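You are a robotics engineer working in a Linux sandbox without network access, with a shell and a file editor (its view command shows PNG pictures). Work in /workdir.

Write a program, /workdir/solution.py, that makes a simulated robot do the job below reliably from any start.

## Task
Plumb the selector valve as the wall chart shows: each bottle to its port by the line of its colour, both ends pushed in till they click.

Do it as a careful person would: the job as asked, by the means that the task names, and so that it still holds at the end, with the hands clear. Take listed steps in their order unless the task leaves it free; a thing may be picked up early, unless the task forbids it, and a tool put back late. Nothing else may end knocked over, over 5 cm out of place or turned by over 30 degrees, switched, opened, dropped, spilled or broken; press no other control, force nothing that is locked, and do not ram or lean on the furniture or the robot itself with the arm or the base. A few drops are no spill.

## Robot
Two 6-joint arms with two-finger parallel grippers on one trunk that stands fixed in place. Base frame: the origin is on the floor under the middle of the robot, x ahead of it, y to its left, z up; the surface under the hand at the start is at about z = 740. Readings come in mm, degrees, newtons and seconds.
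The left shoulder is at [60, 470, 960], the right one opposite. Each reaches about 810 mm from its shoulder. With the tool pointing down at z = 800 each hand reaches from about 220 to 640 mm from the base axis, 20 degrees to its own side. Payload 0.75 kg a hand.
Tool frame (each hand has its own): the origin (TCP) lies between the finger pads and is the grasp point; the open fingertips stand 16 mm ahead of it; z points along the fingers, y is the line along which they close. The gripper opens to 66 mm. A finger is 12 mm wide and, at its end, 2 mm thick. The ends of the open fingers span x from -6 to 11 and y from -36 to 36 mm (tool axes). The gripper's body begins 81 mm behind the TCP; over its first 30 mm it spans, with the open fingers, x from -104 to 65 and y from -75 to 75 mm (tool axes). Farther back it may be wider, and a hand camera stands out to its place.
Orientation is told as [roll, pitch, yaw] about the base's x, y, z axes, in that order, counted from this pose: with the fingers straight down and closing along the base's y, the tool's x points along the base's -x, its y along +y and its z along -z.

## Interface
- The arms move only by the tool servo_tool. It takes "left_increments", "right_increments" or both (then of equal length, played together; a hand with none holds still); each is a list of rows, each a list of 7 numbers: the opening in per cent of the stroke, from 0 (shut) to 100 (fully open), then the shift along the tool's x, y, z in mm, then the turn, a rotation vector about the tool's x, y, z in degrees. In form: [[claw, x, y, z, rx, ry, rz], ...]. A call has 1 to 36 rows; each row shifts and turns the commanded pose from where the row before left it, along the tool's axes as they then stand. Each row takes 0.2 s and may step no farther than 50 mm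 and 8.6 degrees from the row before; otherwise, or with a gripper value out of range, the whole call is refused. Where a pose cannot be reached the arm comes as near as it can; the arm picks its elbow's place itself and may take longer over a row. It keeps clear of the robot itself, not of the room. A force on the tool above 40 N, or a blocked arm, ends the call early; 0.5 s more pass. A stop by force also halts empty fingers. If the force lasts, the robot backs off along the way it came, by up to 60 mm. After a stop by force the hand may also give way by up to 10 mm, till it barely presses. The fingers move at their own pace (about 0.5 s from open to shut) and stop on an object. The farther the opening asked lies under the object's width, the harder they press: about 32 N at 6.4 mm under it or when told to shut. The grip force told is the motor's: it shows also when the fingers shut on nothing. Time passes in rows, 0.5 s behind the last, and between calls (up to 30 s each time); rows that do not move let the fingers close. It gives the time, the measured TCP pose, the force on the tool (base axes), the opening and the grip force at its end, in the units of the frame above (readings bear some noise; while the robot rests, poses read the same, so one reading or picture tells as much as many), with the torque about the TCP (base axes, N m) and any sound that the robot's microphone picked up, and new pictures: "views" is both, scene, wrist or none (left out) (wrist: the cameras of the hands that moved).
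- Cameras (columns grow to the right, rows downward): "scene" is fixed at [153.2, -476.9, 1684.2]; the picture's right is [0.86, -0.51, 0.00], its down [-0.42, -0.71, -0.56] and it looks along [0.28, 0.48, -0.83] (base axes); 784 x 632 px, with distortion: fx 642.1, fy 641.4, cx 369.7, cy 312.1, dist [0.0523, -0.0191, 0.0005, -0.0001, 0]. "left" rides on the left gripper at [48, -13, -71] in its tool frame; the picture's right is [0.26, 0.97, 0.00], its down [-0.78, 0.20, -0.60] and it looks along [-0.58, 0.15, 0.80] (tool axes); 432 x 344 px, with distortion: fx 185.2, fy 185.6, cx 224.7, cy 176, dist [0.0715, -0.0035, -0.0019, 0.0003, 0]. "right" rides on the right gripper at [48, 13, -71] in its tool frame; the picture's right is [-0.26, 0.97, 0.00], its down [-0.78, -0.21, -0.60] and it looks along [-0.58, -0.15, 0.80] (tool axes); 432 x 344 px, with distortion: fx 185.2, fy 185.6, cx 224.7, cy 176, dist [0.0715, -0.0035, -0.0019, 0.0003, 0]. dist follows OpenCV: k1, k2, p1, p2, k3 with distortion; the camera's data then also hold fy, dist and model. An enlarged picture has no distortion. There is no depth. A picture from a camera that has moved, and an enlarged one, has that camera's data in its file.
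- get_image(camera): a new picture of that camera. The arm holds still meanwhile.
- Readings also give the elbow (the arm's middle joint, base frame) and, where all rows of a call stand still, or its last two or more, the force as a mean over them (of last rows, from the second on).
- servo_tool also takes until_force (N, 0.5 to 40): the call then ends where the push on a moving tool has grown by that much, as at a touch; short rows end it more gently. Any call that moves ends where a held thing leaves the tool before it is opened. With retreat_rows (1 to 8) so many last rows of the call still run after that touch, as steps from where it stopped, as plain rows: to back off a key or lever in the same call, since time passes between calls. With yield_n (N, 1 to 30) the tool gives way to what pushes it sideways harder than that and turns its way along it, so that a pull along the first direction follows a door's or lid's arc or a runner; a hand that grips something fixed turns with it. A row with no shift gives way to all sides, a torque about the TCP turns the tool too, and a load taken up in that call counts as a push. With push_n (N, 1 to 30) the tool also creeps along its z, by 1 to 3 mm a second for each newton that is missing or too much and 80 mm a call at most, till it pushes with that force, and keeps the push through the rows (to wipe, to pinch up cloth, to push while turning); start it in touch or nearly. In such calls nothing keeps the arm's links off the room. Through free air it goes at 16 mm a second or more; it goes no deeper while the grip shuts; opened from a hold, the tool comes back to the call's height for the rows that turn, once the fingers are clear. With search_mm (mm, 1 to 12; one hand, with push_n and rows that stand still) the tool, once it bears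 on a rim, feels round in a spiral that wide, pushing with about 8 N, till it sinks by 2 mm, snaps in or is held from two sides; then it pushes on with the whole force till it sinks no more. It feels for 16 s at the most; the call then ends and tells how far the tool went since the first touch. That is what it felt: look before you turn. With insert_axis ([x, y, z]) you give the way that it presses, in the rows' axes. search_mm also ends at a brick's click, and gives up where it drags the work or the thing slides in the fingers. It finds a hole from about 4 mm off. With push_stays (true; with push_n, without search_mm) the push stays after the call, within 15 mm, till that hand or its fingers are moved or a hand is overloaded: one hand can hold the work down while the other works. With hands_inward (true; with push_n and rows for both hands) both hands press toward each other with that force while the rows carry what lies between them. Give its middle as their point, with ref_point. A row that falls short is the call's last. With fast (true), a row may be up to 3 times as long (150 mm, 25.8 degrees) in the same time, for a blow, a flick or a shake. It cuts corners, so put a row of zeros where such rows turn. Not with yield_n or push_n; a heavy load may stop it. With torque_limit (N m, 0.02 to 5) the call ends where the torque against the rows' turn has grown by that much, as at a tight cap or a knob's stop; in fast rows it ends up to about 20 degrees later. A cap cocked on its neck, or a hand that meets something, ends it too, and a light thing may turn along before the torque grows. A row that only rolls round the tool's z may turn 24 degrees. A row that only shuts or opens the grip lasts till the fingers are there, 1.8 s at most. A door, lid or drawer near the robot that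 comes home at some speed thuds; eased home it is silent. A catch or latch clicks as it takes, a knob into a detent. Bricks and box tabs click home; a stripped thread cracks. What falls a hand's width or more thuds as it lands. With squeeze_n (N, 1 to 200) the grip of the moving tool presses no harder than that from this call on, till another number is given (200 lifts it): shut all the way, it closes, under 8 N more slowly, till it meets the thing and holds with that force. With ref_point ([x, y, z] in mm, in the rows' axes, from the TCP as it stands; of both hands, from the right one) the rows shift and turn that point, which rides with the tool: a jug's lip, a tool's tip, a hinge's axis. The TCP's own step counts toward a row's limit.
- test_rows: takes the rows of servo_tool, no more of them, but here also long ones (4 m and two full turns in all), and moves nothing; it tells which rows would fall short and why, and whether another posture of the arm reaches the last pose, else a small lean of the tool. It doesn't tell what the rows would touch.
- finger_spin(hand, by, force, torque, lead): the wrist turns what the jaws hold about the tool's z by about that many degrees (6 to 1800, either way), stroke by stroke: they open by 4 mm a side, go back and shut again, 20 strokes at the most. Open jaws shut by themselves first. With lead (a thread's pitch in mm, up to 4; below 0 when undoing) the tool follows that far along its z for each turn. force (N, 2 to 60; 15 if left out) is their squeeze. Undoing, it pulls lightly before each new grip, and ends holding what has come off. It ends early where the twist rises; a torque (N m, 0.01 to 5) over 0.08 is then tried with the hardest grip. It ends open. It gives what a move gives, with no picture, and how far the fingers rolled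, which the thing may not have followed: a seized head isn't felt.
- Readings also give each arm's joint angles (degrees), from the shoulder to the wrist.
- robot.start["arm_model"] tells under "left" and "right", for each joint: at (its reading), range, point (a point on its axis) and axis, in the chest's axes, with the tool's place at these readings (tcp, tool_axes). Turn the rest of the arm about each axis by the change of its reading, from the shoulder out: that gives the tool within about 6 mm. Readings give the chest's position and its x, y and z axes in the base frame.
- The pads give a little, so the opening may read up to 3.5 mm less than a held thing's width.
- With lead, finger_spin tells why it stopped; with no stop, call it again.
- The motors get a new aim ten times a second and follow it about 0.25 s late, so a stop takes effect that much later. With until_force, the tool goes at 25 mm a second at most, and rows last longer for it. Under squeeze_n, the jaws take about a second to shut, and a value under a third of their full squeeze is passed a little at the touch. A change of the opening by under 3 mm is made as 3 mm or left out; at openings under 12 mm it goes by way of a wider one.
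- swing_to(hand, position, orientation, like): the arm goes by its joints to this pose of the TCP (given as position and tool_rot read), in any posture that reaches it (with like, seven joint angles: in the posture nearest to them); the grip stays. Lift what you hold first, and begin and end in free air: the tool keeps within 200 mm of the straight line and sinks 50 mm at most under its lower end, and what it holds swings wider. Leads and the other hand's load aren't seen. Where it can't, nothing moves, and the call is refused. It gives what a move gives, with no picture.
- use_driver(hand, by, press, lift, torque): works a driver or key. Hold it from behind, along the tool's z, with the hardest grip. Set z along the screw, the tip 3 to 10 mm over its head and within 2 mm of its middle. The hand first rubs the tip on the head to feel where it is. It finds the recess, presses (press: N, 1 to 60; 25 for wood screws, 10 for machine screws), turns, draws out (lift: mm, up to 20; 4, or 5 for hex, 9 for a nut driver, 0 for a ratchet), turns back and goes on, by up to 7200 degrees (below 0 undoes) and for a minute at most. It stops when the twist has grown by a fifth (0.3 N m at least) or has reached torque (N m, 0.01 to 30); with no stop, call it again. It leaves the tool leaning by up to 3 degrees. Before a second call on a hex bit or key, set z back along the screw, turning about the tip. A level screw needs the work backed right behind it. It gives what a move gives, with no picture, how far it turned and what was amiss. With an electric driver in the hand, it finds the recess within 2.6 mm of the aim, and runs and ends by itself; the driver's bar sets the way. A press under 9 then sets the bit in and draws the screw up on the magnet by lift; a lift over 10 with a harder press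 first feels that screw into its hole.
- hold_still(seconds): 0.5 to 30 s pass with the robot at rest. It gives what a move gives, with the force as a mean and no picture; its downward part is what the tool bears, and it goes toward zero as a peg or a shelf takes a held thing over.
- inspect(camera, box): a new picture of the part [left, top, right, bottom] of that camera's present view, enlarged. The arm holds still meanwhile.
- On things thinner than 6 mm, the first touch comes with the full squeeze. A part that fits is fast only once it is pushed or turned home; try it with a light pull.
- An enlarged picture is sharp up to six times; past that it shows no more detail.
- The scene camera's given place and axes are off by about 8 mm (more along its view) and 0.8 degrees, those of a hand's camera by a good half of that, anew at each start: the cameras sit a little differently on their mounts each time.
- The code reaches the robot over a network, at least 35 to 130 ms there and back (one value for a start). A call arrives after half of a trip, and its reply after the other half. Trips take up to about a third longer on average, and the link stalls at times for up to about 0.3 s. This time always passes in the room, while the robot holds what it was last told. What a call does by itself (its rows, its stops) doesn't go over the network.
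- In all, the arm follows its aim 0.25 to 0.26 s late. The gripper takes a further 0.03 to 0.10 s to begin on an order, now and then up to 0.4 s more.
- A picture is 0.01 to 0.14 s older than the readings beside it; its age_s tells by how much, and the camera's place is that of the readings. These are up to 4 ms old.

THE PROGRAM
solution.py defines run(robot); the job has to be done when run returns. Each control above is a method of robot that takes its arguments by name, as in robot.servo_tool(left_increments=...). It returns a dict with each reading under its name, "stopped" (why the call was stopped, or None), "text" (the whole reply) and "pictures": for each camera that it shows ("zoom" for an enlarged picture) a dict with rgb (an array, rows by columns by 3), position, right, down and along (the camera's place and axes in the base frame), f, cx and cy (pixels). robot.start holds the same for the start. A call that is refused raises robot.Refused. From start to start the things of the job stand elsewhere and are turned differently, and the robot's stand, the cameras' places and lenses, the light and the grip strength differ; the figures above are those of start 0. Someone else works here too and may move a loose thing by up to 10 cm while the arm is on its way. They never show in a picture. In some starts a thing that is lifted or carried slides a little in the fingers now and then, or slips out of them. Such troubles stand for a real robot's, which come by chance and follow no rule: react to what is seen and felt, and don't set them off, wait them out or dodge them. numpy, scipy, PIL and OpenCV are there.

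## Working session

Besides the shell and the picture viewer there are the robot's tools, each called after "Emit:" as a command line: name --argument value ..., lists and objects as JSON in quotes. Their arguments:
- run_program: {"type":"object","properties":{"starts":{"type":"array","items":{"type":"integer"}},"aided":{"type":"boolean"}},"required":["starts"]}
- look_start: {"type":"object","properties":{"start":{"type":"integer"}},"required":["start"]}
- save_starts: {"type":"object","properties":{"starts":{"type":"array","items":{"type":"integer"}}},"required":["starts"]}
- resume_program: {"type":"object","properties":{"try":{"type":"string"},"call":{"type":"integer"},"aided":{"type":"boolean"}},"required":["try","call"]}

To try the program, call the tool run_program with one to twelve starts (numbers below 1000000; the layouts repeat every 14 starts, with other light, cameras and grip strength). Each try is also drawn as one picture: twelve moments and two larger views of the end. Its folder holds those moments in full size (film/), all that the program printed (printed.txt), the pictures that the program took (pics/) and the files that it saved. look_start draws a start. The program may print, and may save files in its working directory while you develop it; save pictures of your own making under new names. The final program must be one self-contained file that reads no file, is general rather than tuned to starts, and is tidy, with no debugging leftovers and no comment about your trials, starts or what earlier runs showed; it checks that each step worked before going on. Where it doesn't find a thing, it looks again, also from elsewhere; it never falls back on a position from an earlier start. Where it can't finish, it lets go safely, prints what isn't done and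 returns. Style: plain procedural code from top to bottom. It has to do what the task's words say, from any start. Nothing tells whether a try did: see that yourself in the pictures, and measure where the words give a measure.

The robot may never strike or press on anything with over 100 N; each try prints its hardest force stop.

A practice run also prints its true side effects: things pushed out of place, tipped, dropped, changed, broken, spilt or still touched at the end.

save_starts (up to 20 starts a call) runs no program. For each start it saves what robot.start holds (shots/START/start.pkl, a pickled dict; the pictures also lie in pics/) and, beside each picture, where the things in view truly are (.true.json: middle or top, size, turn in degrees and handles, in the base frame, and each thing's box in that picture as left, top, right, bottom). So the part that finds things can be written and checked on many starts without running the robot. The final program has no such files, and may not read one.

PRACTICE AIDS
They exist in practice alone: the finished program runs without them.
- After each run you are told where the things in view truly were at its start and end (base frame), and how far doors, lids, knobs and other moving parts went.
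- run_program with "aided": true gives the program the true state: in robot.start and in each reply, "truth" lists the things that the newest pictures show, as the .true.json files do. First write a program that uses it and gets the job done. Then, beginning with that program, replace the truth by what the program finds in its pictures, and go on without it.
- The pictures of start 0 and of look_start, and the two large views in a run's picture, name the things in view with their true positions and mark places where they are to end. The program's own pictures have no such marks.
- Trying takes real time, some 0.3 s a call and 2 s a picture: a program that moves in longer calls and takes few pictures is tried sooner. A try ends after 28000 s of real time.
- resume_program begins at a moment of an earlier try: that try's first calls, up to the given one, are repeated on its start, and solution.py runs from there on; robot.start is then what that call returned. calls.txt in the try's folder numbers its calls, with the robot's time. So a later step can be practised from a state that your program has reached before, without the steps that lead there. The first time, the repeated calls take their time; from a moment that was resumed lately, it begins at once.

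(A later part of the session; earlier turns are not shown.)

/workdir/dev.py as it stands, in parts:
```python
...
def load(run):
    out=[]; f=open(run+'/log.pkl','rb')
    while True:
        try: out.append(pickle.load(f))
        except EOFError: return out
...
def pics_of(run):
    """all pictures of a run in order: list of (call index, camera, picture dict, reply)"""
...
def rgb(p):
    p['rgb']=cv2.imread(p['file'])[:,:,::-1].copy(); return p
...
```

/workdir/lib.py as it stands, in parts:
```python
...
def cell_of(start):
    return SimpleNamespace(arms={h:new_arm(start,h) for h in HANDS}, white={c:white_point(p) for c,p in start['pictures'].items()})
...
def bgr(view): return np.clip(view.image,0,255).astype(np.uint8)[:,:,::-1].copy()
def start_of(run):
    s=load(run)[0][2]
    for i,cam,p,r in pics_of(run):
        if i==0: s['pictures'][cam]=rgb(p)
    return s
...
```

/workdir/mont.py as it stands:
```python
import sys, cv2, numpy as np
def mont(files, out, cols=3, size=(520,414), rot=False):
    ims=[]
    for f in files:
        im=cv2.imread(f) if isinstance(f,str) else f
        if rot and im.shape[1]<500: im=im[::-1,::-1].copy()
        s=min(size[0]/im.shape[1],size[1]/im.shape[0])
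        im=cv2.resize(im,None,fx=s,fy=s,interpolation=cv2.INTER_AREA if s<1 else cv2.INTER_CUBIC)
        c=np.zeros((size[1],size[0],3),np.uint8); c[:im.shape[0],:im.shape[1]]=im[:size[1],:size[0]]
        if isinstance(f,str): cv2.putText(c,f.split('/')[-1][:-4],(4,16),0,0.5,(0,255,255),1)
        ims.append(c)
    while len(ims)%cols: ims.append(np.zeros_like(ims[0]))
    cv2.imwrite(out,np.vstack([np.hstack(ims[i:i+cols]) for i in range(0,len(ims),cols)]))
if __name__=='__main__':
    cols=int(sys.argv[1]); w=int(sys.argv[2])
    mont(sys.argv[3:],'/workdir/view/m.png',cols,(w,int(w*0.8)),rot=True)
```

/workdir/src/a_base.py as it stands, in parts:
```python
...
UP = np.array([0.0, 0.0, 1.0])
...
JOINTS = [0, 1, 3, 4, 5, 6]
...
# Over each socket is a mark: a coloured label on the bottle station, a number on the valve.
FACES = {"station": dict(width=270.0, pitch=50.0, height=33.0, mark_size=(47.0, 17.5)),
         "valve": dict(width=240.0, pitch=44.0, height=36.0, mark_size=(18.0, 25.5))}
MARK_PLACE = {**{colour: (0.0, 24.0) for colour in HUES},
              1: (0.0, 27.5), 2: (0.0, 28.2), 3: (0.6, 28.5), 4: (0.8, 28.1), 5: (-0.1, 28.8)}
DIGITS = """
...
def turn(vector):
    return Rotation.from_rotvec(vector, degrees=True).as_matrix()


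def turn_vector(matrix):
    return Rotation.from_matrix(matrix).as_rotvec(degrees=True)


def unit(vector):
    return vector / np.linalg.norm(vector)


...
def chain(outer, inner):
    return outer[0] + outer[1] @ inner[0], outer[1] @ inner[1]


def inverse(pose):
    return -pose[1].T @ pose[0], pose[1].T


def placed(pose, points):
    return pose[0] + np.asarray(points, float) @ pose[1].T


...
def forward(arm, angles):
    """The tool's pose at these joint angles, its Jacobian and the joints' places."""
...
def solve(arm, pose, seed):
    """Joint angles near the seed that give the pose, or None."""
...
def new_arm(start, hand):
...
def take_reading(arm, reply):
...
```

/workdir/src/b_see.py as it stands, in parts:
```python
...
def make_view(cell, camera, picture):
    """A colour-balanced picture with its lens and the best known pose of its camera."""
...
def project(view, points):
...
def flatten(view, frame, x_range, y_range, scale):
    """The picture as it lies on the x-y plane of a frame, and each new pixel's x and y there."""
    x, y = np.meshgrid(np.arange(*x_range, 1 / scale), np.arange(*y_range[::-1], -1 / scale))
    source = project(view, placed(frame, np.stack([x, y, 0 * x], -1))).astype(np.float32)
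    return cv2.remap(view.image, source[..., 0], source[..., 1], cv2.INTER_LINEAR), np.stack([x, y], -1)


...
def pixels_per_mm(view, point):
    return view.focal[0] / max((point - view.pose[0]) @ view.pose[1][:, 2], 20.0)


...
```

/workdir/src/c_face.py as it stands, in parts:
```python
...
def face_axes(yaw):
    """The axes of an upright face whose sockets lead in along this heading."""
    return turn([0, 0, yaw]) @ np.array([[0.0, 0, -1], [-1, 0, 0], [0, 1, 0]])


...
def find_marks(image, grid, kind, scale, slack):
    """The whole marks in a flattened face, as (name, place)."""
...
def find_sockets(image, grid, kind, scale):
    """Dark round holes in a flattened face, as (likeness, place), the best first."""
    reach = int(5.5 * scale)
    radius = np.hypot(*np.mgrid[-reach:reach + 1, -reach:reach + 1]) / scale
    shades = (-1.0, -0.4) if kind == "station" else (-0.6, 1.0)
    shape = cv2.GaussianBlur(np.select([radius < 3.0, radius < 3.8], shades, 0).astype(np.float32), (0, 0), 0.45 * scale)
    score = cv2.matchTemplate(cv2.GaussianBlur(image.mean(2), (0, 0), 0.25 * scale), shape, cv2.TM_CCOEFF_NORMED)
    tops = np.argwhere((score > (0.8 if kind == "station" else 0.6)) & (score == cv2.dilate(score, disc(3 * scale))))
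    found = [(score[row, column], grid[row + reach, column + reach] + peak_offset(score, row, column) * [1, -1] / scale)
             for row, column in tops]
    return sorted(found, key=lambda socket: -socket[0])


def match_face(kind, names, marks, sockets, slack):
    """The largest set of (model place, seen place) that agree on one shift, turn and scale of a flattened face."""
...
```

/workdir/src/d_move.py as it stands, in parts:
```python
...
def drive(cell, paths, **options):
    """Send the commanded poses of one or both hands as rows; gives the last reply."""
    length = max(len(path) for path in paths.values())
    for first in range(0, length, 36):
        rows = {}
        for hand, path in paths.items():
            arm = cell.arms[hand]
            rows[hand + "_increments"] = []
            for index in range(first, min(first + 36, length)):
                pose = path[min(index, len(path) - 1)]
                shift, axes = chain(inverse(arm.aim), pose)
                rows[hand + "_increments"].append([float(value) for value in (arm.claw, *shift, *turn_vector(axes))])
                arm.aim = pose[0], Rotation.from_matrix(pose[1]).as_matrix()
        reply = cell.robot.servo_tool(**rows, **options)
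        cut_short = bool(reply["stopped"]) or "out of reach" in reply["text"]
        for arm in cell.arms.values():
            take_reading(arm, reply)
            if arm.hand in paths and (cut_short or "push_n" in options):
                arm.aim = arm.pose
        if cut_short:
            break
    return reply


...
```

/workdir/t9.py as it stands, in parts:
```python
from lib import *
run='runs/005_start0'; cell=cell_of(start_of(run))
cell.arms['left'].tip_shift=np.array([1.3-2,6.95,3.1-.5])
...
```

View /workdir/view/m.png

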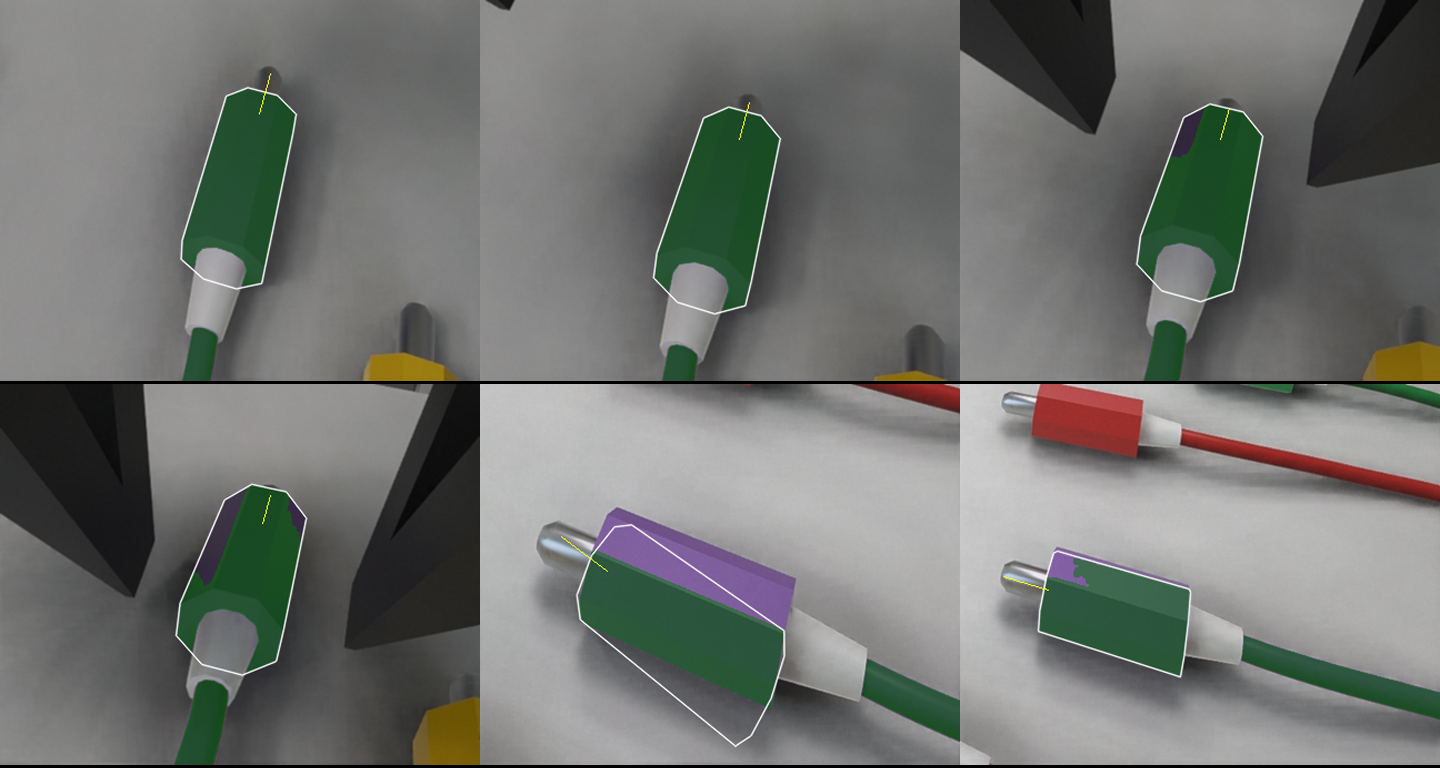

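```bash
cd /workdir; cat > t15.py <<'EOF'
from lib import *
from mont import mont
DIM=dict(r1=4.0,r2=2.7,L=11.0,half=13.0)
def plug_model(r1,r2,L,half):
    """Points on a plug's edges as (place, direction, the normals of both faces), and on its skin as (place, normal, coloured)."""
    ahead=np.array([1.0,0,0]); edges=[]; skin=[]
    for k in range(8):
        flat,next_flat,corner,last=(turn([45*k+a,0,0])[:,2] for a in (0,45,22.5,-22.5))
        corner,last=corner/np.cos(np.pi/8),last/np.cos(np.pi/8)
        rings=[(x*ahead+r*last,x*ahead+r*corner) for x,r in ((half,6.5),(-half,6.5),(-half,r1),(-half-L,r2))]
        cone=unit(flat-ahead*(r1-r2)/L)
        for a,b,n1,n2,count in ((*rings[0],flat,ahead,4),(*rings[1],flat,-ahead,4),(rings[0][1],rings[1][1],flat,next_flat,8),(*rings[2],cone,cone,3),(*rings[3],cone,cone,2)):
            edges+=[[a+(b-a)*s,unit(b-a),n1,n2] for s in (np.arange(count)+0.5)/count]
        skin+=[[x*ahead+r*flat,flat,np.full(3,c)] for x,r,c in ((11,6.5,1),(4,6.5,1),(-4,6.5,1),(-11,6.5,1),(-16,3.6,0),(-21,3,0),(-27,2,1))]
    return np.array(edges).transpose(1,0,2),np.array(skin).transpose(1,0,2)
def tint(image,colour):
    hue,sat,val=cv2.split(cv2.cvtColor(cv2.GaussianBlur(image,(0,0),0.7),cv2.COLOR_RGB2HSV))
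    off=np.abs((hue-HUES[colour]+180)%360-180)
    return (np.clip((25-off)/10,0,1)*np.clip((sat*val/(val+10)-0.12)/0.2,0,1)).astype(np.float32)
def fit2(view,colour,plug,spread,model,draw=None,N=300,iters=14,seed=0):
    (P,T,N1,N2),(S,SN,SC)=model
    rng=np.random.default_rng(seed); scale=pixels_per_mm(view,plug[0])
    root=np.sqrt(np.maximum(view.image,0)+4); col=tint(view.image,colour)
    ray=unit(plug[1].T@(plug[0]-view.pose[0]))
    mean=np.zeros(6); cov0=np.diag(np.square(spread[1:])); cov0[:3,:3]+=np.outer(ray,ray)*spread[0]**2; cov=cov0.copy(); W=np.linalg.inv(cov0)
    def read(img,px): return cv2.remap(img,px.astype(np.float32),None,cv2.INTER_LINEAR)
    for it,b in enumerate(np.geomspace(1.0,0.1,iters)):
        blur=max(b*scale,0.8); im=cv2.GaussianBlur(root,(0,0),blur); gx,gy=[cv2.Sobel(im,cv2.CV_32F,dx,1-dx)*blur/8 for dx in (1,0)]
        pose=chain(plug,(mean[:3],turn(mean[3:]))); eye=chain(inverse(pose),view.pose)[0]
        seen=np.maximum(((eye-P)*N1).sum(1),((eye-P)*N2).sum(1))>0.05*np.linalg.norm(eye)
        skin=((eye-S)*SN).sum(1)>0.3*np.linalg.norm(eye)*np.hypot(*unit(eye)[1:])
        t=project(view,placed(pose,P[seen]+0.1*T[seen]))-project(view,placed(pose,P[seen])); t/=np.linalg.norm(t,axis=1,keepdims=True); t=t.astype(np.float32)
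        trials=rng.multivariate_normal(mean,cov,N*(3 if it==0 else 1)); trials[0]=mean
        pts=placed(plug,trials[:,None,:3]+np.r_[P[seen],S[skin]]@turn(trials[:,3:]).transpose(0,2,1))
        px=project(view,pts); e,k=px[:,:seen.sum()],px[:,seen.sum():]
        X,Y=read(gx,e),read(gy,e)
        g=np.maximum(np.linalg.norm(X*t[:,1:]-Y*t[:,:1],axis=-1)-np.linalg.norm(X*t[:,:1]+Y*t[:,1:],axis=-1),0)
        es=(g/(g+0.15)).mean(1); cs=1-np.abs(read(cv2.GaussianBlur(col,(0,0),blur),k)-SC[skin,0]).mean(1)
        score=es+cs-0.005*((trials@W)*trials).sum(1)
        elite=trials[np.argsort(-score)[:25]]; d=elite-mean
        cov=0.25*cov+0.75*(np.cov(elite.T)+0.5*np.outer(d.mean(0),d.mean(0))); mean=elite.mean(0)
    if draw is not None:
        for p,q in zip(e[0],g[0]): cv2.circle(draw,tuple(int(x) for x in np.round(p*16)),16,(0,255,0) if q>0.15 else (0,0,255),-1,cv2.LINE_AA,4)
    return chain(plug,(mean[:3],turn(mean[3:]))),es[0],cs[0]
def cases():
    out=[]
    run='runs/008_start0'; s=start_of(run); cell=cell_of(s); cell.arms['left'].tip_shift=np.array([-0.65,7.05,2.4]); cell.arms['right'].tip_shift=np.array([-7.19,-3.34,3.19])
    H=(np.array([1.5,0,13.]),turn([0,-155,0])); HS=np.array([2,2.5,0.7,2.5,2,15,1.5]); LS=np.array([8,4,4,2,3,3,7.])
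    for i,cam,p,r in pics_of(run):
        n=p['file'][-12:-4]
        if n in ('010_zoom','013_zoom','024_zoom','035_zoom','062_zoom','072_zoom','038_zoom','041_zoom'):
            v=make_view(cell,'left' if n<'05' else 'right',rgb(p))
            if n in('038_zoom','041_zoom'): out.append((n,v,'purple',chain(v.tool,H),HS))
            else: out.append((n,v,'purple',(np.array([334,226,754.]),turn([0,0,85])) if n<'05' else (np.array([333,-263,745.]),turn([0,0,-90])),LS))
    run='runs/009_start0'
    for i,cam,p,r in pics_of(run):
        n=p['file'][-12:-4]
        if n in ('033_zoom','038_zoom','042_zoom','054_zoom','062_zoom','073_zoom','075_zoom'):
            v=make_view(cell,'left',rgb(p)); out.append((n,v,'yellow',chain(v.tool,H),HS))
    return out
if __name__=='__main__':
    model=plug_model(**DIM); ims=[]; rng=np.random.default_rng(1)
    for n,v,c,g,sp in cases():
        res=[]; t0=time.time()
        for k in range(6):
            d=rng.normal(size=6)*sp[1:]*0.7*(k>0); im=bgr(v)
            pl,es,cs=fit2(v,c,chain(g,(d[:3],turn(d[3:]))),sp,model,draw=im,seed=k)
            if k==0: ims.append(im)
            rel=chain(inverse(g),pl); res.append(np.r_[rel[0],turn_vector(rel[1]),es,cs])
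        print(n,np.median(res,0),'sd',np.std(res,0),round((time.time()-t0)/6,2))
    mont(ims,'view/m.png',5,(400,320),rot=True)
EOF
rm -f view/m.png; time python3 t15.py
```

```text
010_zoom [ 5.56  0.81 -2.37  0.74 -2.77  0.87  0.59  0.99] sd [0.34 0.03 0.52 0.34 0.14 0.08 0.01 0.  ] 0.13
013_zoom [ 3.74  0.6  -3.24  1.01 -3.66  0.33  0.54  0.98] sd [0.05 0.01 0.05 0.18 0.1  0.04 0.   0.  ] 0.14
024_zoom [-0.08  0.09 -1.16  1.07 -2.62  0.54  0.63  0.99] sd [0.05 0.01 0.03 0.1  0.14 0.01 0.   0.  ] 0.14
035_zoom [-1.22 -0.42 -1.03  1.09 -2.92  0.55  0.66  0.92] sd [0.04 0.01 0.02 0.16 0.08 0.02 0.   0.  ] 0.13
038_zoom [ 0.22  0.38 -0.71  1.17 -2.98  0.56  0.67  0.95] sd [0.07 0.02 0.05 0.25 0.07 0.04 0.   0.  ] 0.14
041_zoom [ 0.46  0.33 -0.9   0.47 -2.93  0.56  0.66  0.99] sd [0.22 0.04 0.13 0.61 0.12 0.07 0.   0.  ] 0.13
062_zoom [-0.06 -0.02  0.62  2.03 -1.01  1.04  0.66  1.  ] sd [0.03 0.05 0.07 0.25 0.26 0.22 0.   0.  ] 0.13
072_zoom [ 1.41 -1.64 -1.16  0.91 -1.27  1.39  0.67  1.  ] sd [0.04 0.05 0.06 0.39 0.65 0.31 0.   0.  ] 0.13
033_zoom [ 0.44  0.39 -1.04  1.15 -3.12  0.83  0.7   1.  ] sd [0.04 0.01 0.02 0.14 0.03 0.05 0.   0.  ] 0.14
038_zoom [ 1.04  0.34 -1.4   0.59 -3.44  0.91  0.69  1.  ] sd [0.1  0.03 0.06 0.44 0.08 0.05 0.   0.  ] 0.13
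042_zoom [ 0.51  0.26 -1.09  0.53 -3.42  1.12  0.72  1.  ] sd [0.17 0.05 0.11 0.46 0.14 0.29 0.   0.  ] 0.13
054_zoom [ 0.91  0.27 -0.79  0.11 -7.44  0.14  0.68  1.  ] sd [0.17 0.03 0.12 0.26 0.18 0.1  0.   0.  ] 0.13
062_zoom [  1.8    0.41   1.28  -0.07 -34.81   0.14   0.65   1.  ] sd [0.63 0.06 0.08 0.54 3.98 0.44 0.01 0.  ] 0.12
073_zoom [  2.08   0.4    1.93  -1.36 -45.6    0.07   0.74   1.  ] sd [0.16 0.03 0.07 0.56 0.76 0.26 0.02 0.  ] 0.12
075_zoom [  1.92   0.58   2.13  -0.55 -45.8    0.27   0.69   0.86] sd [ 1.37  0.05  1.61  0.37 16.53  1.    0.16  0.05] 0.14
real	0m12.957s
user	0m11.683s
sys	0m0.981s
```

View /workdir/view/m.png

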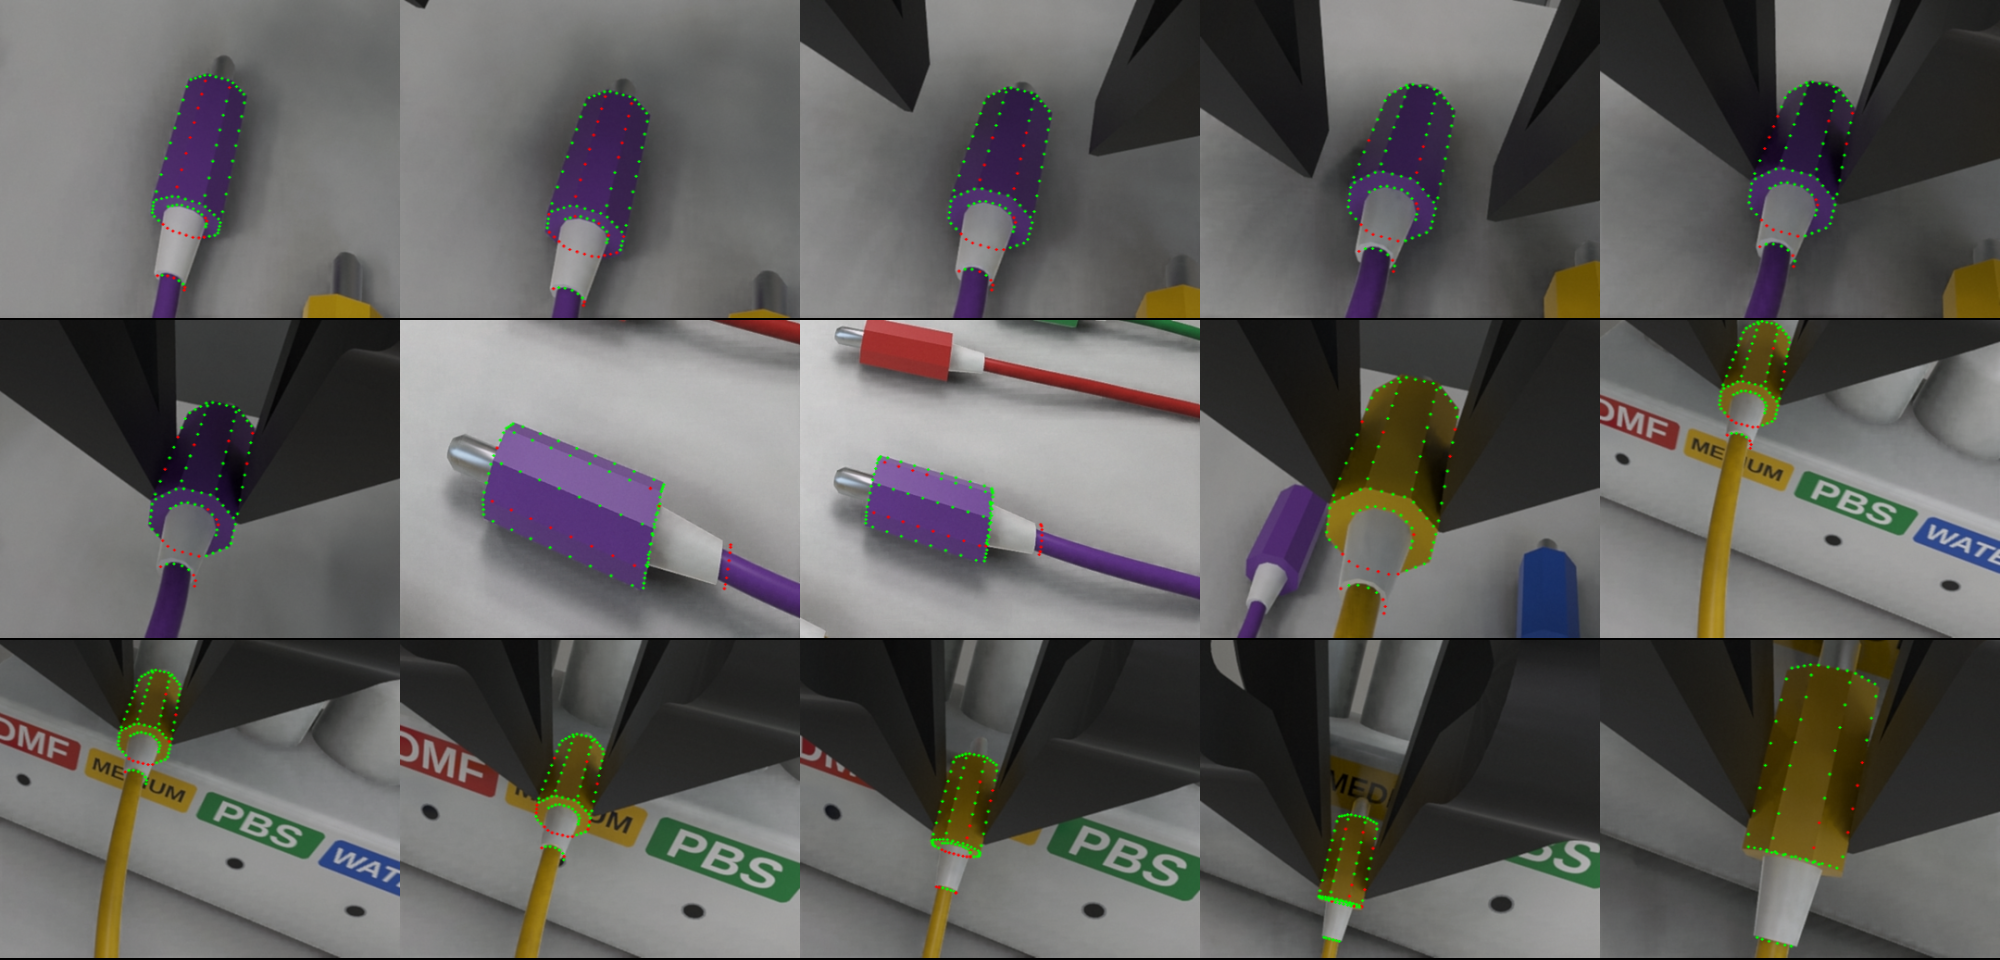

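```bash
cd /workdir; cat > t16.py <<'EOF'
from t15 import *
C=[c for c in cases() if c[0] in('010_zoom','013_zoom','024_zoom','035_zoom','041_zoom','062_zoom','072_zoom','033_zoom')]; del C[-1]
def ev(**k):
    m=plug_model(**{**DIM,**k}); r=[fit2(v,c,g,sp,m,N=400,iters=18) for n,v,c,g,sp in C]
    print(k,np.array([x[1] for x in r]),round(np.mean([x[1] for x in r]),4),np.array([x[0][0][2] for x in r[:4]]),np.array([turn_vector(chain(inverse(c[3]),x[0])[1])[1] for x,c in zip(r,C)]))
for L in (9.5,10,10.5):
    for r2 in (2.0,2.3,2.6): ev(L=L,r2=r2)
for r1 in (3.7,3.85,4.15): ev(L=10,r2=2.3,r1=r1)
for half in (12.7,13.3): ev(L=10,r2=2.3,half=half)
EOF
python3 t16.py
```

```text
{'L': 9.5, 'r2': 2.0} [0.65 0.63 0.67 0.68 0.68 0.7  0.73 0.72] 0.6821 [754.53 753.11 753.6  753.25] [-2.61 -2.66 -2.94 -3.31 -3.17  0.36 -0.27 -3.37]
{'L': 9.5, 'r2': 2.3} [0.61 0.49 0.62 0.64 0.63 0.7  0.74 0.66] 0.635 [755.06 750.82 754.03 753.61] [-2.51 -3.48 -3.02 -3.75 -3.36  0.36 -0.48 -3.56]
{'L': 9.5, 'r2': 2.6} [0.61 0.48 0.61 0.67 0.65 0.68 0.73 0.69] 0.6387 [754.67 750.98 753.59 753.21] [-2.79 -3.04 -2.94 -3.39 -3.13  0.5  -0.62 -3.16]
{'L': 10, 'r2': 2.0} [0.66 0.53 0.67 0.69 0.69 0.73 0.74 0.74] 0.6817 [753.38 750.98 753.15 753.17] [-2.83 -3.22 -2.73 -3.06 -2.83 -1.21 -1.57 -3.2 ]
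{'L': 10, 'r2': 2.3} [0.64 0.51 0.65 0.67 0.69 0.72 0.74 0.72] 0.668 [753.73 750.7  753.49 753.32] [-2.72 -3.7  -2.7  -3.16 -3.11 -1.91 -2.15 -3.39]
{'L': 10, 'r2': 2.6} [0.64 0.48 0.65 0.65 0.64 0.72 0.74 0.68] 0.6506 [753.53 751.02 753.53 753.32] [-2.91 -3.   -2.98 -3.54 -3.12 -1.15 -2.35 -3.39]
{'L': 10.5, 'r2': 2.0} [0.62 0.55 0.64 0.66 0.68 0.7  0.72 0.72] 0.6601 [751.58 750.81 752.65 752.88] [-3.12 -3.47 -2.6  -2.69 -2.79 -4.31 -3.63 -3.06]
{'L': 10.5, 'r2': 2.3} [0.64 0.55 0.65 0.67 0.69 0.69 0.71 0.72] 0.6642 [752.08 750.72 753.2  753.15] [-3.26 -3.72 -2.5  -2.89 -3.13 -4.82 -4.87 -3.23]
{'L': 10.5, 'r2': 2.6} [0.63 0.51 0.65 0.67 0.67 0.68 0.7  0.71] 0.6536 [752.77 750.93 752.83 753.15] [-2.79 -3.26 -2.93 -3.29 -3.36 -5.25 -5.42 -3.23]
{'L': 10, 'r2': 2.3, 'r1': 3.7} [0.65 0.53 0.67 0.69 0.69 0.73 0.74 0.72] 0.677 [753.81 751.28 753.63 753.51] [-2.58 -2.76 -2.57 -2.95 -2.97 -1.48 -2.08 -3.17]
{'L': 10, 'r2': 2.3, 'r1': 3.85} [0.64 0.52 0.67 0.69 0.69 0.73 0.74 0.72] 0.676 [753.79 751.07 753.56 753.43] [-2.65 -3.07 -2.58 -3.06 -3.05 -1.19 -2.14 -3.25]
{'L': 10, 'r2': 2.3, 'r1': 4.15} [0.63 0.48 0.63 0.65 0.67 0.73 0.74 0.7 ] 0.6536 [753.62 750.51 753.45 753.24] [-2.86 -3.94 -2.81 -3.3  -3.18 -1.04 -2.19 -3.5 ]
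{'L': 10, 'r2': 2.3, 'half': 12.7} [0.64 0.61 0.66 0.67 0.68 0.76 0.74 0.72] 0.6837 [754.84 752.91 753.71 753.49] [-3.41 -3.48 -3.45 -3.68 -3.97 -2.52 -2.89 -3.97]
{'L': 10, 'r2': 2.3, 'half': 13.3} [0.62 0.61 0.65 0.67 0.68 0.66 0.72 0.71] 0.6646 [752.55 751.54 753.26 753.08] [-1.74 -2.23 -1.96 -2.8  -2.7  -0.52 -1.61 -2.61]
```

```bash
cd /workdir; python3 - <<'EOF'
s=open('src/c_face.py').read()
s=s.replace("""    score = cv2.matchTemplate(cv2.GaussianBlur(image.mean(2), (0, 0), 0.25 * scale), shape, cv2.TM_CCOEFF_NORMED)
""","""    grey = cv2.GaussianBlur(image.mean(2), (0, 0), 0.25 * scale)
    score = cv2.matchTemplate(grey, shape, cv2.TM_CCOEFF_NORMED) * (cv2.matchTemplate(grey, shape, cv2.TM_CCOEFF) > 3 * scale ** 2)
""")
open('src/c_face.py','w').write(s)
EOF
cat > t17.py <<'EOF'
from lib import *
from mont import mont
obs={'station':[],'valve':[]}; ims=[]
NAMES={'station':list(HUES),'valve':[1,2,3,4,5]}
G={'station':(np.array([504,120,785.]),face_axes(25.5)),'valve':(np.array([551,-157,780.]),face_axes(11))}
for run in ('runs/003_start0','runs/006_start0','runs/009_start0'):
    s=start_of(run); cell=cell_of(s); cell.arms['left'].tip_shift=np.array([-0.65,7.05,2.4]); cell.arms['right'].tip_shift=np.array([-7.19,-3.34,3.19])
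    log=load(run)
    for i,cam,p,r in pics_of(run):
        if i==0: continue
        h=log[i][1].get('camera',cam)
        if h not in HANDS: continue
        kind='station' if h=='left' else 'valve'; names=NAMES[kind]
        v=make_view(cell,h,rgb(p)); face=G[kind]
        if pixels_per_mm(v,face[0])<1.5: continue
        for slack in (0.2,0.06,0.03,0.01):
            half=135; margin=10+200*slack
            image,grid=flatten(v,face,(-half-margin,half+margin),(-margin,40+margin),3.0)
            so=[at for _,at in find_sockets(image,grid,kind,3.0)[:10]]
            pairs=match_face(kind,names,find_marks(image,grid,kind,3.0,slack),so,slack)
            if len(pairs)<4: break
            models,places=np.array(pairs).transpose(1,0,2); seen=project(v,placed(face,places))
            def res(c): return np.r_[(project(v,placed((face[0]+c[:3],turn(c[3:])@face[1]),models))-seen).ravel(),c[3:]/30]
            c=least_squares(res,np.zeros(6)).x; face=face[0]+c[:3],turn(c[3:])@face[1]
        else:
            print(run[5:8],p['file'][-12:-4],kind,len(models),(models[:,1]==0).sum(),round(pixels_per_mm(v,face[0]),1),np.abs(res(c)[:-3]).max().round(2))
            if len(models)>=5 and (models[:,1]==0).sum()>=2: obs[kind].append((v,face,models,seen))
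for kind,O in obs.items():
    pitch=FACES[kind]['pitch']
    def res(x):
        out=[]; M=x[:10].reshape(5,2)
        if kind=='station': M=M*0+M[0]
        for k,(v,face,models,seen) in enumerate(O):
            c=x[10+6*k:16+6*k]; m=models.copy(); idx=np.round(m[:,0]/pitch).astype(int)+2; mk=m[:,1]>0
            m[mk,0]=(idx[mk]-2)*pitch+M[idx[mk],0]; m[mk,1]=M[idx[mk],1]
            out.append((project(v,placed((face[0]+c[:3],turn(c[3:])@face[1]),m))-seen).ravel()/pixels_per_mm(v,face[0]))
        return np.concatenate(out)
    x=least_squares(res,np.r_[np.array([MARK_PLACE[n] for n in NAMES[kind]]).ravel(),np.zeros(6*len(O))],loss='soft_l1',f_scale=0.1).x
    print(kind,len(O),x[:10].reshape(5,2),'rms',np.std(res(x)),np.abs(res(x)).max())
    for k,(v,face,models,seen) in enumerate(O):
        c=x[10+6*k:16+6*k]; f=(face[0]+c[:3],turn(c[3:])@face[1]); print('  ',f[0],turn_vector(f[1]@G[kind][1].T))
        if k%3==1: ims.append(np.clip(flatten(v,f,(-145,145),(-45,55),3.0)[0],0,255).astype(np.uint8)[:,:,::-1])
mont(ims,'view/m.png',2,(870,300))
EOF
rm -f view/m.png; time python3 t17.py
```

```text
003 003_zoom station 4 3 1.8 1.25
003 006_zoom station 8 4 1.8 1.52
003 039_zoom valve 7 4 1.9 0.47
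003 042_zoom valve 7 3 1.9 0.26
003 52_right valve 4 2 1.6 0.18
006 006_zoom station 10 5 1.5 0.14
006 013_zoom station 4 2 2.3 0.33
006 017_zoom station 4 2 2.5 0.33
006 031_zoom station 4 2 2.2 0.49
006 035_zoom station 6 3 2.4 0.59
006 045_zoom station 4 3 2.3 0.18
006 051_zoom station 7 4 2.3 0.15
006 060_zoom valve 10 5 1.6 0.31
006 070_zoom valve 6 3 2.4 0.36
006 081_zoom valve 4 2 2.6 0.34
006 095_zoom valve 6 3 2.2 0.41
006 101_zoom valve 7 3 2.4 0.67
006 112_zoom valve 7 4 2.4 0.3
006 115_zoom valve 8 4 2.3 0.22
009 008_zoom station 10 5 1.5 0.11
009 038_zoom station 4 3 2.5 0.26
009 042_zoom station 4 3 2.5 0.1
009 053_left station 5 3 1.6 0.44
009 061_left station 4 3 1.7 0.21
station 6 [[-0.01 23.86]
 [-6.43 21.12]
 [ 0.5  18.39]
 [-6.26 17.87]
 [-0.8  22.33]] rms 0.14756762333401113 1.2588871187253958
   [510.58 123.08 794.45] [3.07 1.73 0.01]
   [509.77 123.25 787.94] [ 3.66  0.34 -0.18]
   [508.62 108.83 795.7 ] [ 3.91 -0.17 -0.81]
   [501.95 124.37 784.01] [ 3.55  2.42 -0.66]
   [509.16 123.08 787.96] [ 3.62  0.55 -0.1 ]
   [499.11 119.98 780.44] [ 3.88  1.59 -1.08]
valve 8 [[-0.14 27.22]
 [-0.08 27.95]
 [ 0.75 28.47]
 [ 0.82 28.2 ]
 [-0.23 28.96]] rms 0.06022103084483485 0.3835296303424884
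   [ 558.7  -157.57  782.14] [-1.74  0.5  -1.13]
   [ 558.31 -157.58  782.51] [-1.67  0.79 -0.92]
   [ 561.96 -152.41  786.03] [-1.32  0.55 -0.73]
   [ 548.65 -154.69  780.63] [-1.6   1.74 -0.13]
   [ 550.85 -157.16  781.34] [-1.6   1.58 -0.32]
   [ 548.01 -148.52  779.86] [-1.63  3.12  0.59]
   [ 551.71 -159.77  779.99] [-1.86  1.32 -0.84]
   [ 553.98 -164.26  779.  ] [-2.17  1.25 -1.29]
real	0m11.567s
user	0m11.510s
sys	0m1.034s
```

View /workdir/view/m.png

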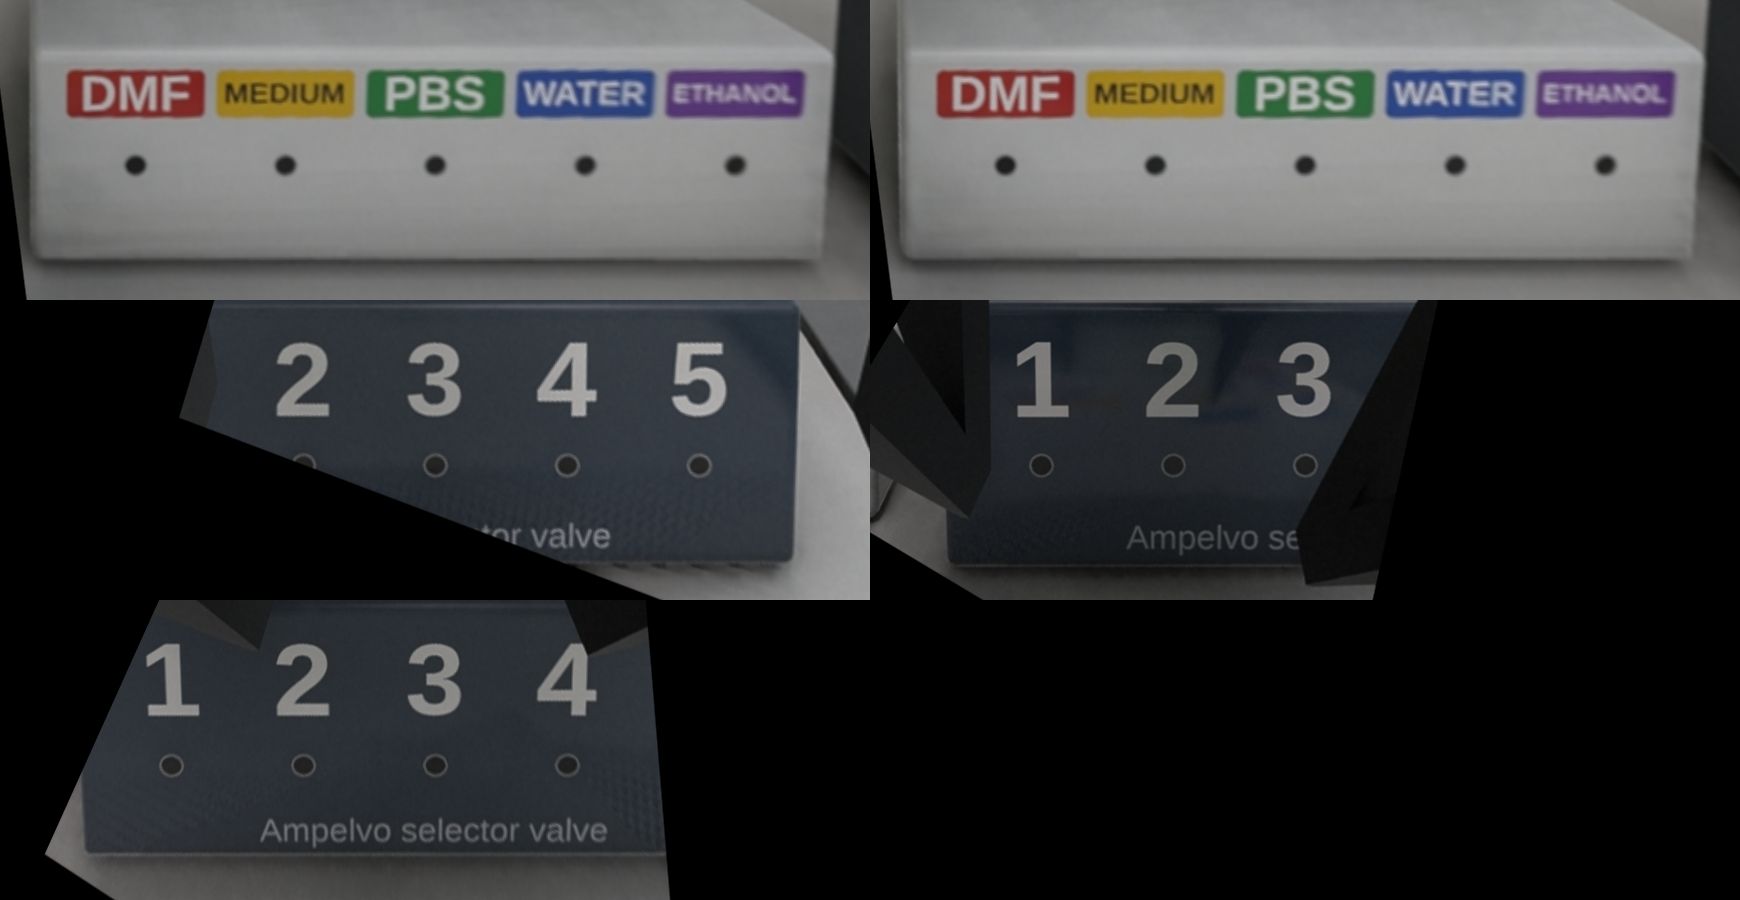

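```bash
cd /workdir; python3 - <<'EOF'
s=open('src/a_base.py').read()
s=s.replace("height=33.0, mark_size=(47.0, 17.5)","height=32.0, mark_size=(46.0, 16.0)").replace("height=36.0, mark_size=(18.0, 25.5)","height=32.0, mark_size=(18.0, 24.5)")
s=s.replace("1: (0.0, 27.5), 2: (0.0, 28.2), 3: (0.6, 28.5), 4: (0.8, 28.1), 5: (-0.1, 28.8)","1: (-0.1, 27.2), 2: (-0.1, 28.0), 3: (0.7, 28.5), 4: (0.8, 28.2), 5: (-0.2, 29.0)")
open('src/a_base.py','w').write(s)
s=open('t17.py').read()
s=s[:s.index("for kind,O in obs.items():")].replace("if len(models)>=5 and (models[:,1]==0).sum()>=2: obs[kind].append((v,face,models,seen))","v.image=None; v.name=run[5:8]+'/'+p['file'][-12:-4]; v.q=np.array(r[h+'_joint angles'])[JOINTS]; obs[kind].append((v,face,models,seen))").replace("            print(run[5:8]","            0 and print(run[5:8]")
s+="pickle.dump(obs,open('obs.pkl','wb'))\n"
open('t18.py','w').write(s)
EOF
python3 t18.py; cat > t19.py <<'EOF'
from lib import *
obs=pickle.load(open('obs.pkl','rb')); s=start_of('runs/006_start0')
for kind,O in obs.items():
    h='left' if kind=='station' else 'right'; arm=new_arm(s,h)
    O=[o for o in O if len(o[2])>=4]
    def camera(v,x,mode):
        cam=chain(inverse(v.tool),v.pose)
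        if mode=='base': return chain((v.tool[0],turn(x[:3])@v.tool[1]),cam)
        if mode=='tool': return chain((v.tool[0],v.tool[1]@turn(x[:3])),cam)
        q=solve(arm,v.tool,v.q); return chain(chain(forward(arm,q+x[:6])[0],(0*UP,turn(x[6:9]))),cam)
    for mode in ('base','tool','joints'):
        def per(x):
            f=(O[1][1][0]+x[:3],turn(x[3:6])@O[1][1][1]); out=[]
            for v,face,models,seen in O:
                w=SimpleNamespace(**vars(v)); w.pose=camera(v,x[6:],mode)
                out.append((project(w,placed(f,models))-seen)/pixels_per_mm(v,face[0]))
            return out
        x=least_squares(lambda x:np.r_[np.concatenate(per(x)).ravel(),x[6:]*0.05],np.zeros(15),diff_step=None if mode!='joints' else None,loss='soft_l1').x
        print(kind,mode,'skew',x[6:],'face',O[1][1][0]+x[:3],'rms',np.concatenate(per(x)).std().round(2))
        print('   ',' '.join(f"{v.name[:7]}:{np.hypot(*r.mean(0)):.1f}" for (v,*_),r in zip(O,per(x))))
EOF
python3 t19.py
```

```text
station base skew [-4.75  3.2   2.29  0.    0.    0.    0.    0.    0.  ] face [497.88 115.93 781.82] rms 2.05
    003/003:2.3 003/006:2.6 006/006:1.9 006/013:3.2 006/017:3.6 006/031:3.2 006/035:5.9 006/045:0.6 006/051:3.0 009/008:1.5 009/038:3.2 009/042:2.0 009/053:0.6 009/061:0.5
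station tool skew [ 2.23  3.34 -6.47  0.    0.    0.    0.    0.    0.  ] face [499.88 116.77 784.09] rms 1.58
    003/003:3.0 003/006:1.8 006/006:0.6 006/013:1.1 006/017:2.8 006/031:2.2 006/035:4.1 006/045:0.5 006/051:2.7 009/008:1.1 009/038:0.3 009/042:0.5 009/053:0.7 009/061:0.4
station joints skew [-0.01 -0.17 -0.18  2.66 -2.75  1.36 -0.45  0.02 -1.96] face [499.56 104.97 781.88] rms 0.27
    003/003:0.2 003/006:0.1 006/006:0.4 006/013:0.2 006/017:0.1 006/031:0.4 006/035:0.1 006/045:0.1 006/051:0.1 009/008:0.3 009/038:0.2 009/042:0.2 009/053:0.2 009/061:0.1
valve base skew [ 3.92  3.01 -4.75  0.    0.    0.    0.    0.    0.  ] face [ 550.07 -160.07  776.14] rms 1.5
    003/039:1.6 003/042:1.4 003/52_:3.3 006/060:1.4 006/070:1.2 006/081:3.9 006/095:2.3 006/101:2.8 006/112:0.3 006/115:0.9
valve tool skew [-0.66  2.91  5.43  0.    0.    0.    0.    0.    0.  ] face [ 549.91 -160.02  775.38] rms 2.63
    003/039:3.5 003/042:3.3 003/52_:3.6 006/060:5.4 006/070:1.6 006/081:3.4 006/095:2.1 006/101:4.8 006/112:0.7 006/115:3.6
valve joints skew [-0.02  2.06 -1.39  2.8   0.47  0.6   0.83  0.54 -0.08] face [ 547.58 -158.6   764.21] rms 0.51
    003/039:0.3 003/042:0.4 003/52_:0.6 006/060:0.2 006/070:0.4 006/081:1.4 006/095:0.9 006/101:0.2 006/112:0.4 006/115:0.9
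```

```bash
cd /workdir; cat > t20.py <<'EOF'
from lib import *
import matplotlib; matplotlib.use('Agg'); import matplotlib.pyplot as plt
def trace(run,h):
    log=load(run); a=new_arm(start_of(run),h); out=[]; qc=a.angles.copy()
    for i,(name,kw,r) in enumerate(log[1:],1):
        if name!='servo_tool': continue
        rows=kw.get(h+'_increments'); q0=a.angles.copy(); c0=qc.copy()
        for row in rows or []: a.aim=chain(a.aim,(np.array(row[1:4]),turn(row[4:])))
        take_reading(a,r)
        if 'out of reach' in r['text'] or r['stopped']: a.aim=a.pose; qc=a.angles.copy(); continue
        qc=solve(a,a.aim,a.angles)
        if qc is None: qc=a.angles.copy(); continue
        out.append((i,bool(rows),c0,qc,q0,a.angles.copy(),r['time_s']))
    return out
if __name__=='__main__':
    fig,ax=plt.subplots(2,6,figsize=(21,8))
    for k,h in enumerate(HANDS):
        T=[t for run in ('runs/006_start0','runs/009_start0','runs/005_start0') for t in trace(run,h) if t[1]]
        dq=np.array([t[5]-t[4] for t in T]); lag=np.array([t[3]-t[5] for t in T])
        for j in range(6):
            ax[k,j].scatter(np.arcsinh(dq[:,j]/0.1),lag[:,j],s=8); ax[k,j].grid(); ax[k,j].set_title(f'{h} j{j}')
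    plt.tight_layout(); plt.savefig('view/m.png',dpi=90)
    for t in trace('runs/009_start0','left')[22:]: print(t[0],t[6],'dcmd',t[3]-t[2],'dq',t[5]-t[4],'lag',t[3]-t[5])
EOF
rm -f view/m.png; python3 t20.py
```

```text
Traceback (most recent call last):
  File "/workdir/t20.py", line 2, in <module>
    import matplotlib; matplotlib.use('Agg'); import matplotlib.pyplot as plt
    ^^^^^^^^^^^^^^^^^
ModuleNotFoundError: No module named 'matplotlib'
```

View /workdir/view/m.png

```text
The path /workdir/view/m.png does not exist. Please provide a valid path.
```

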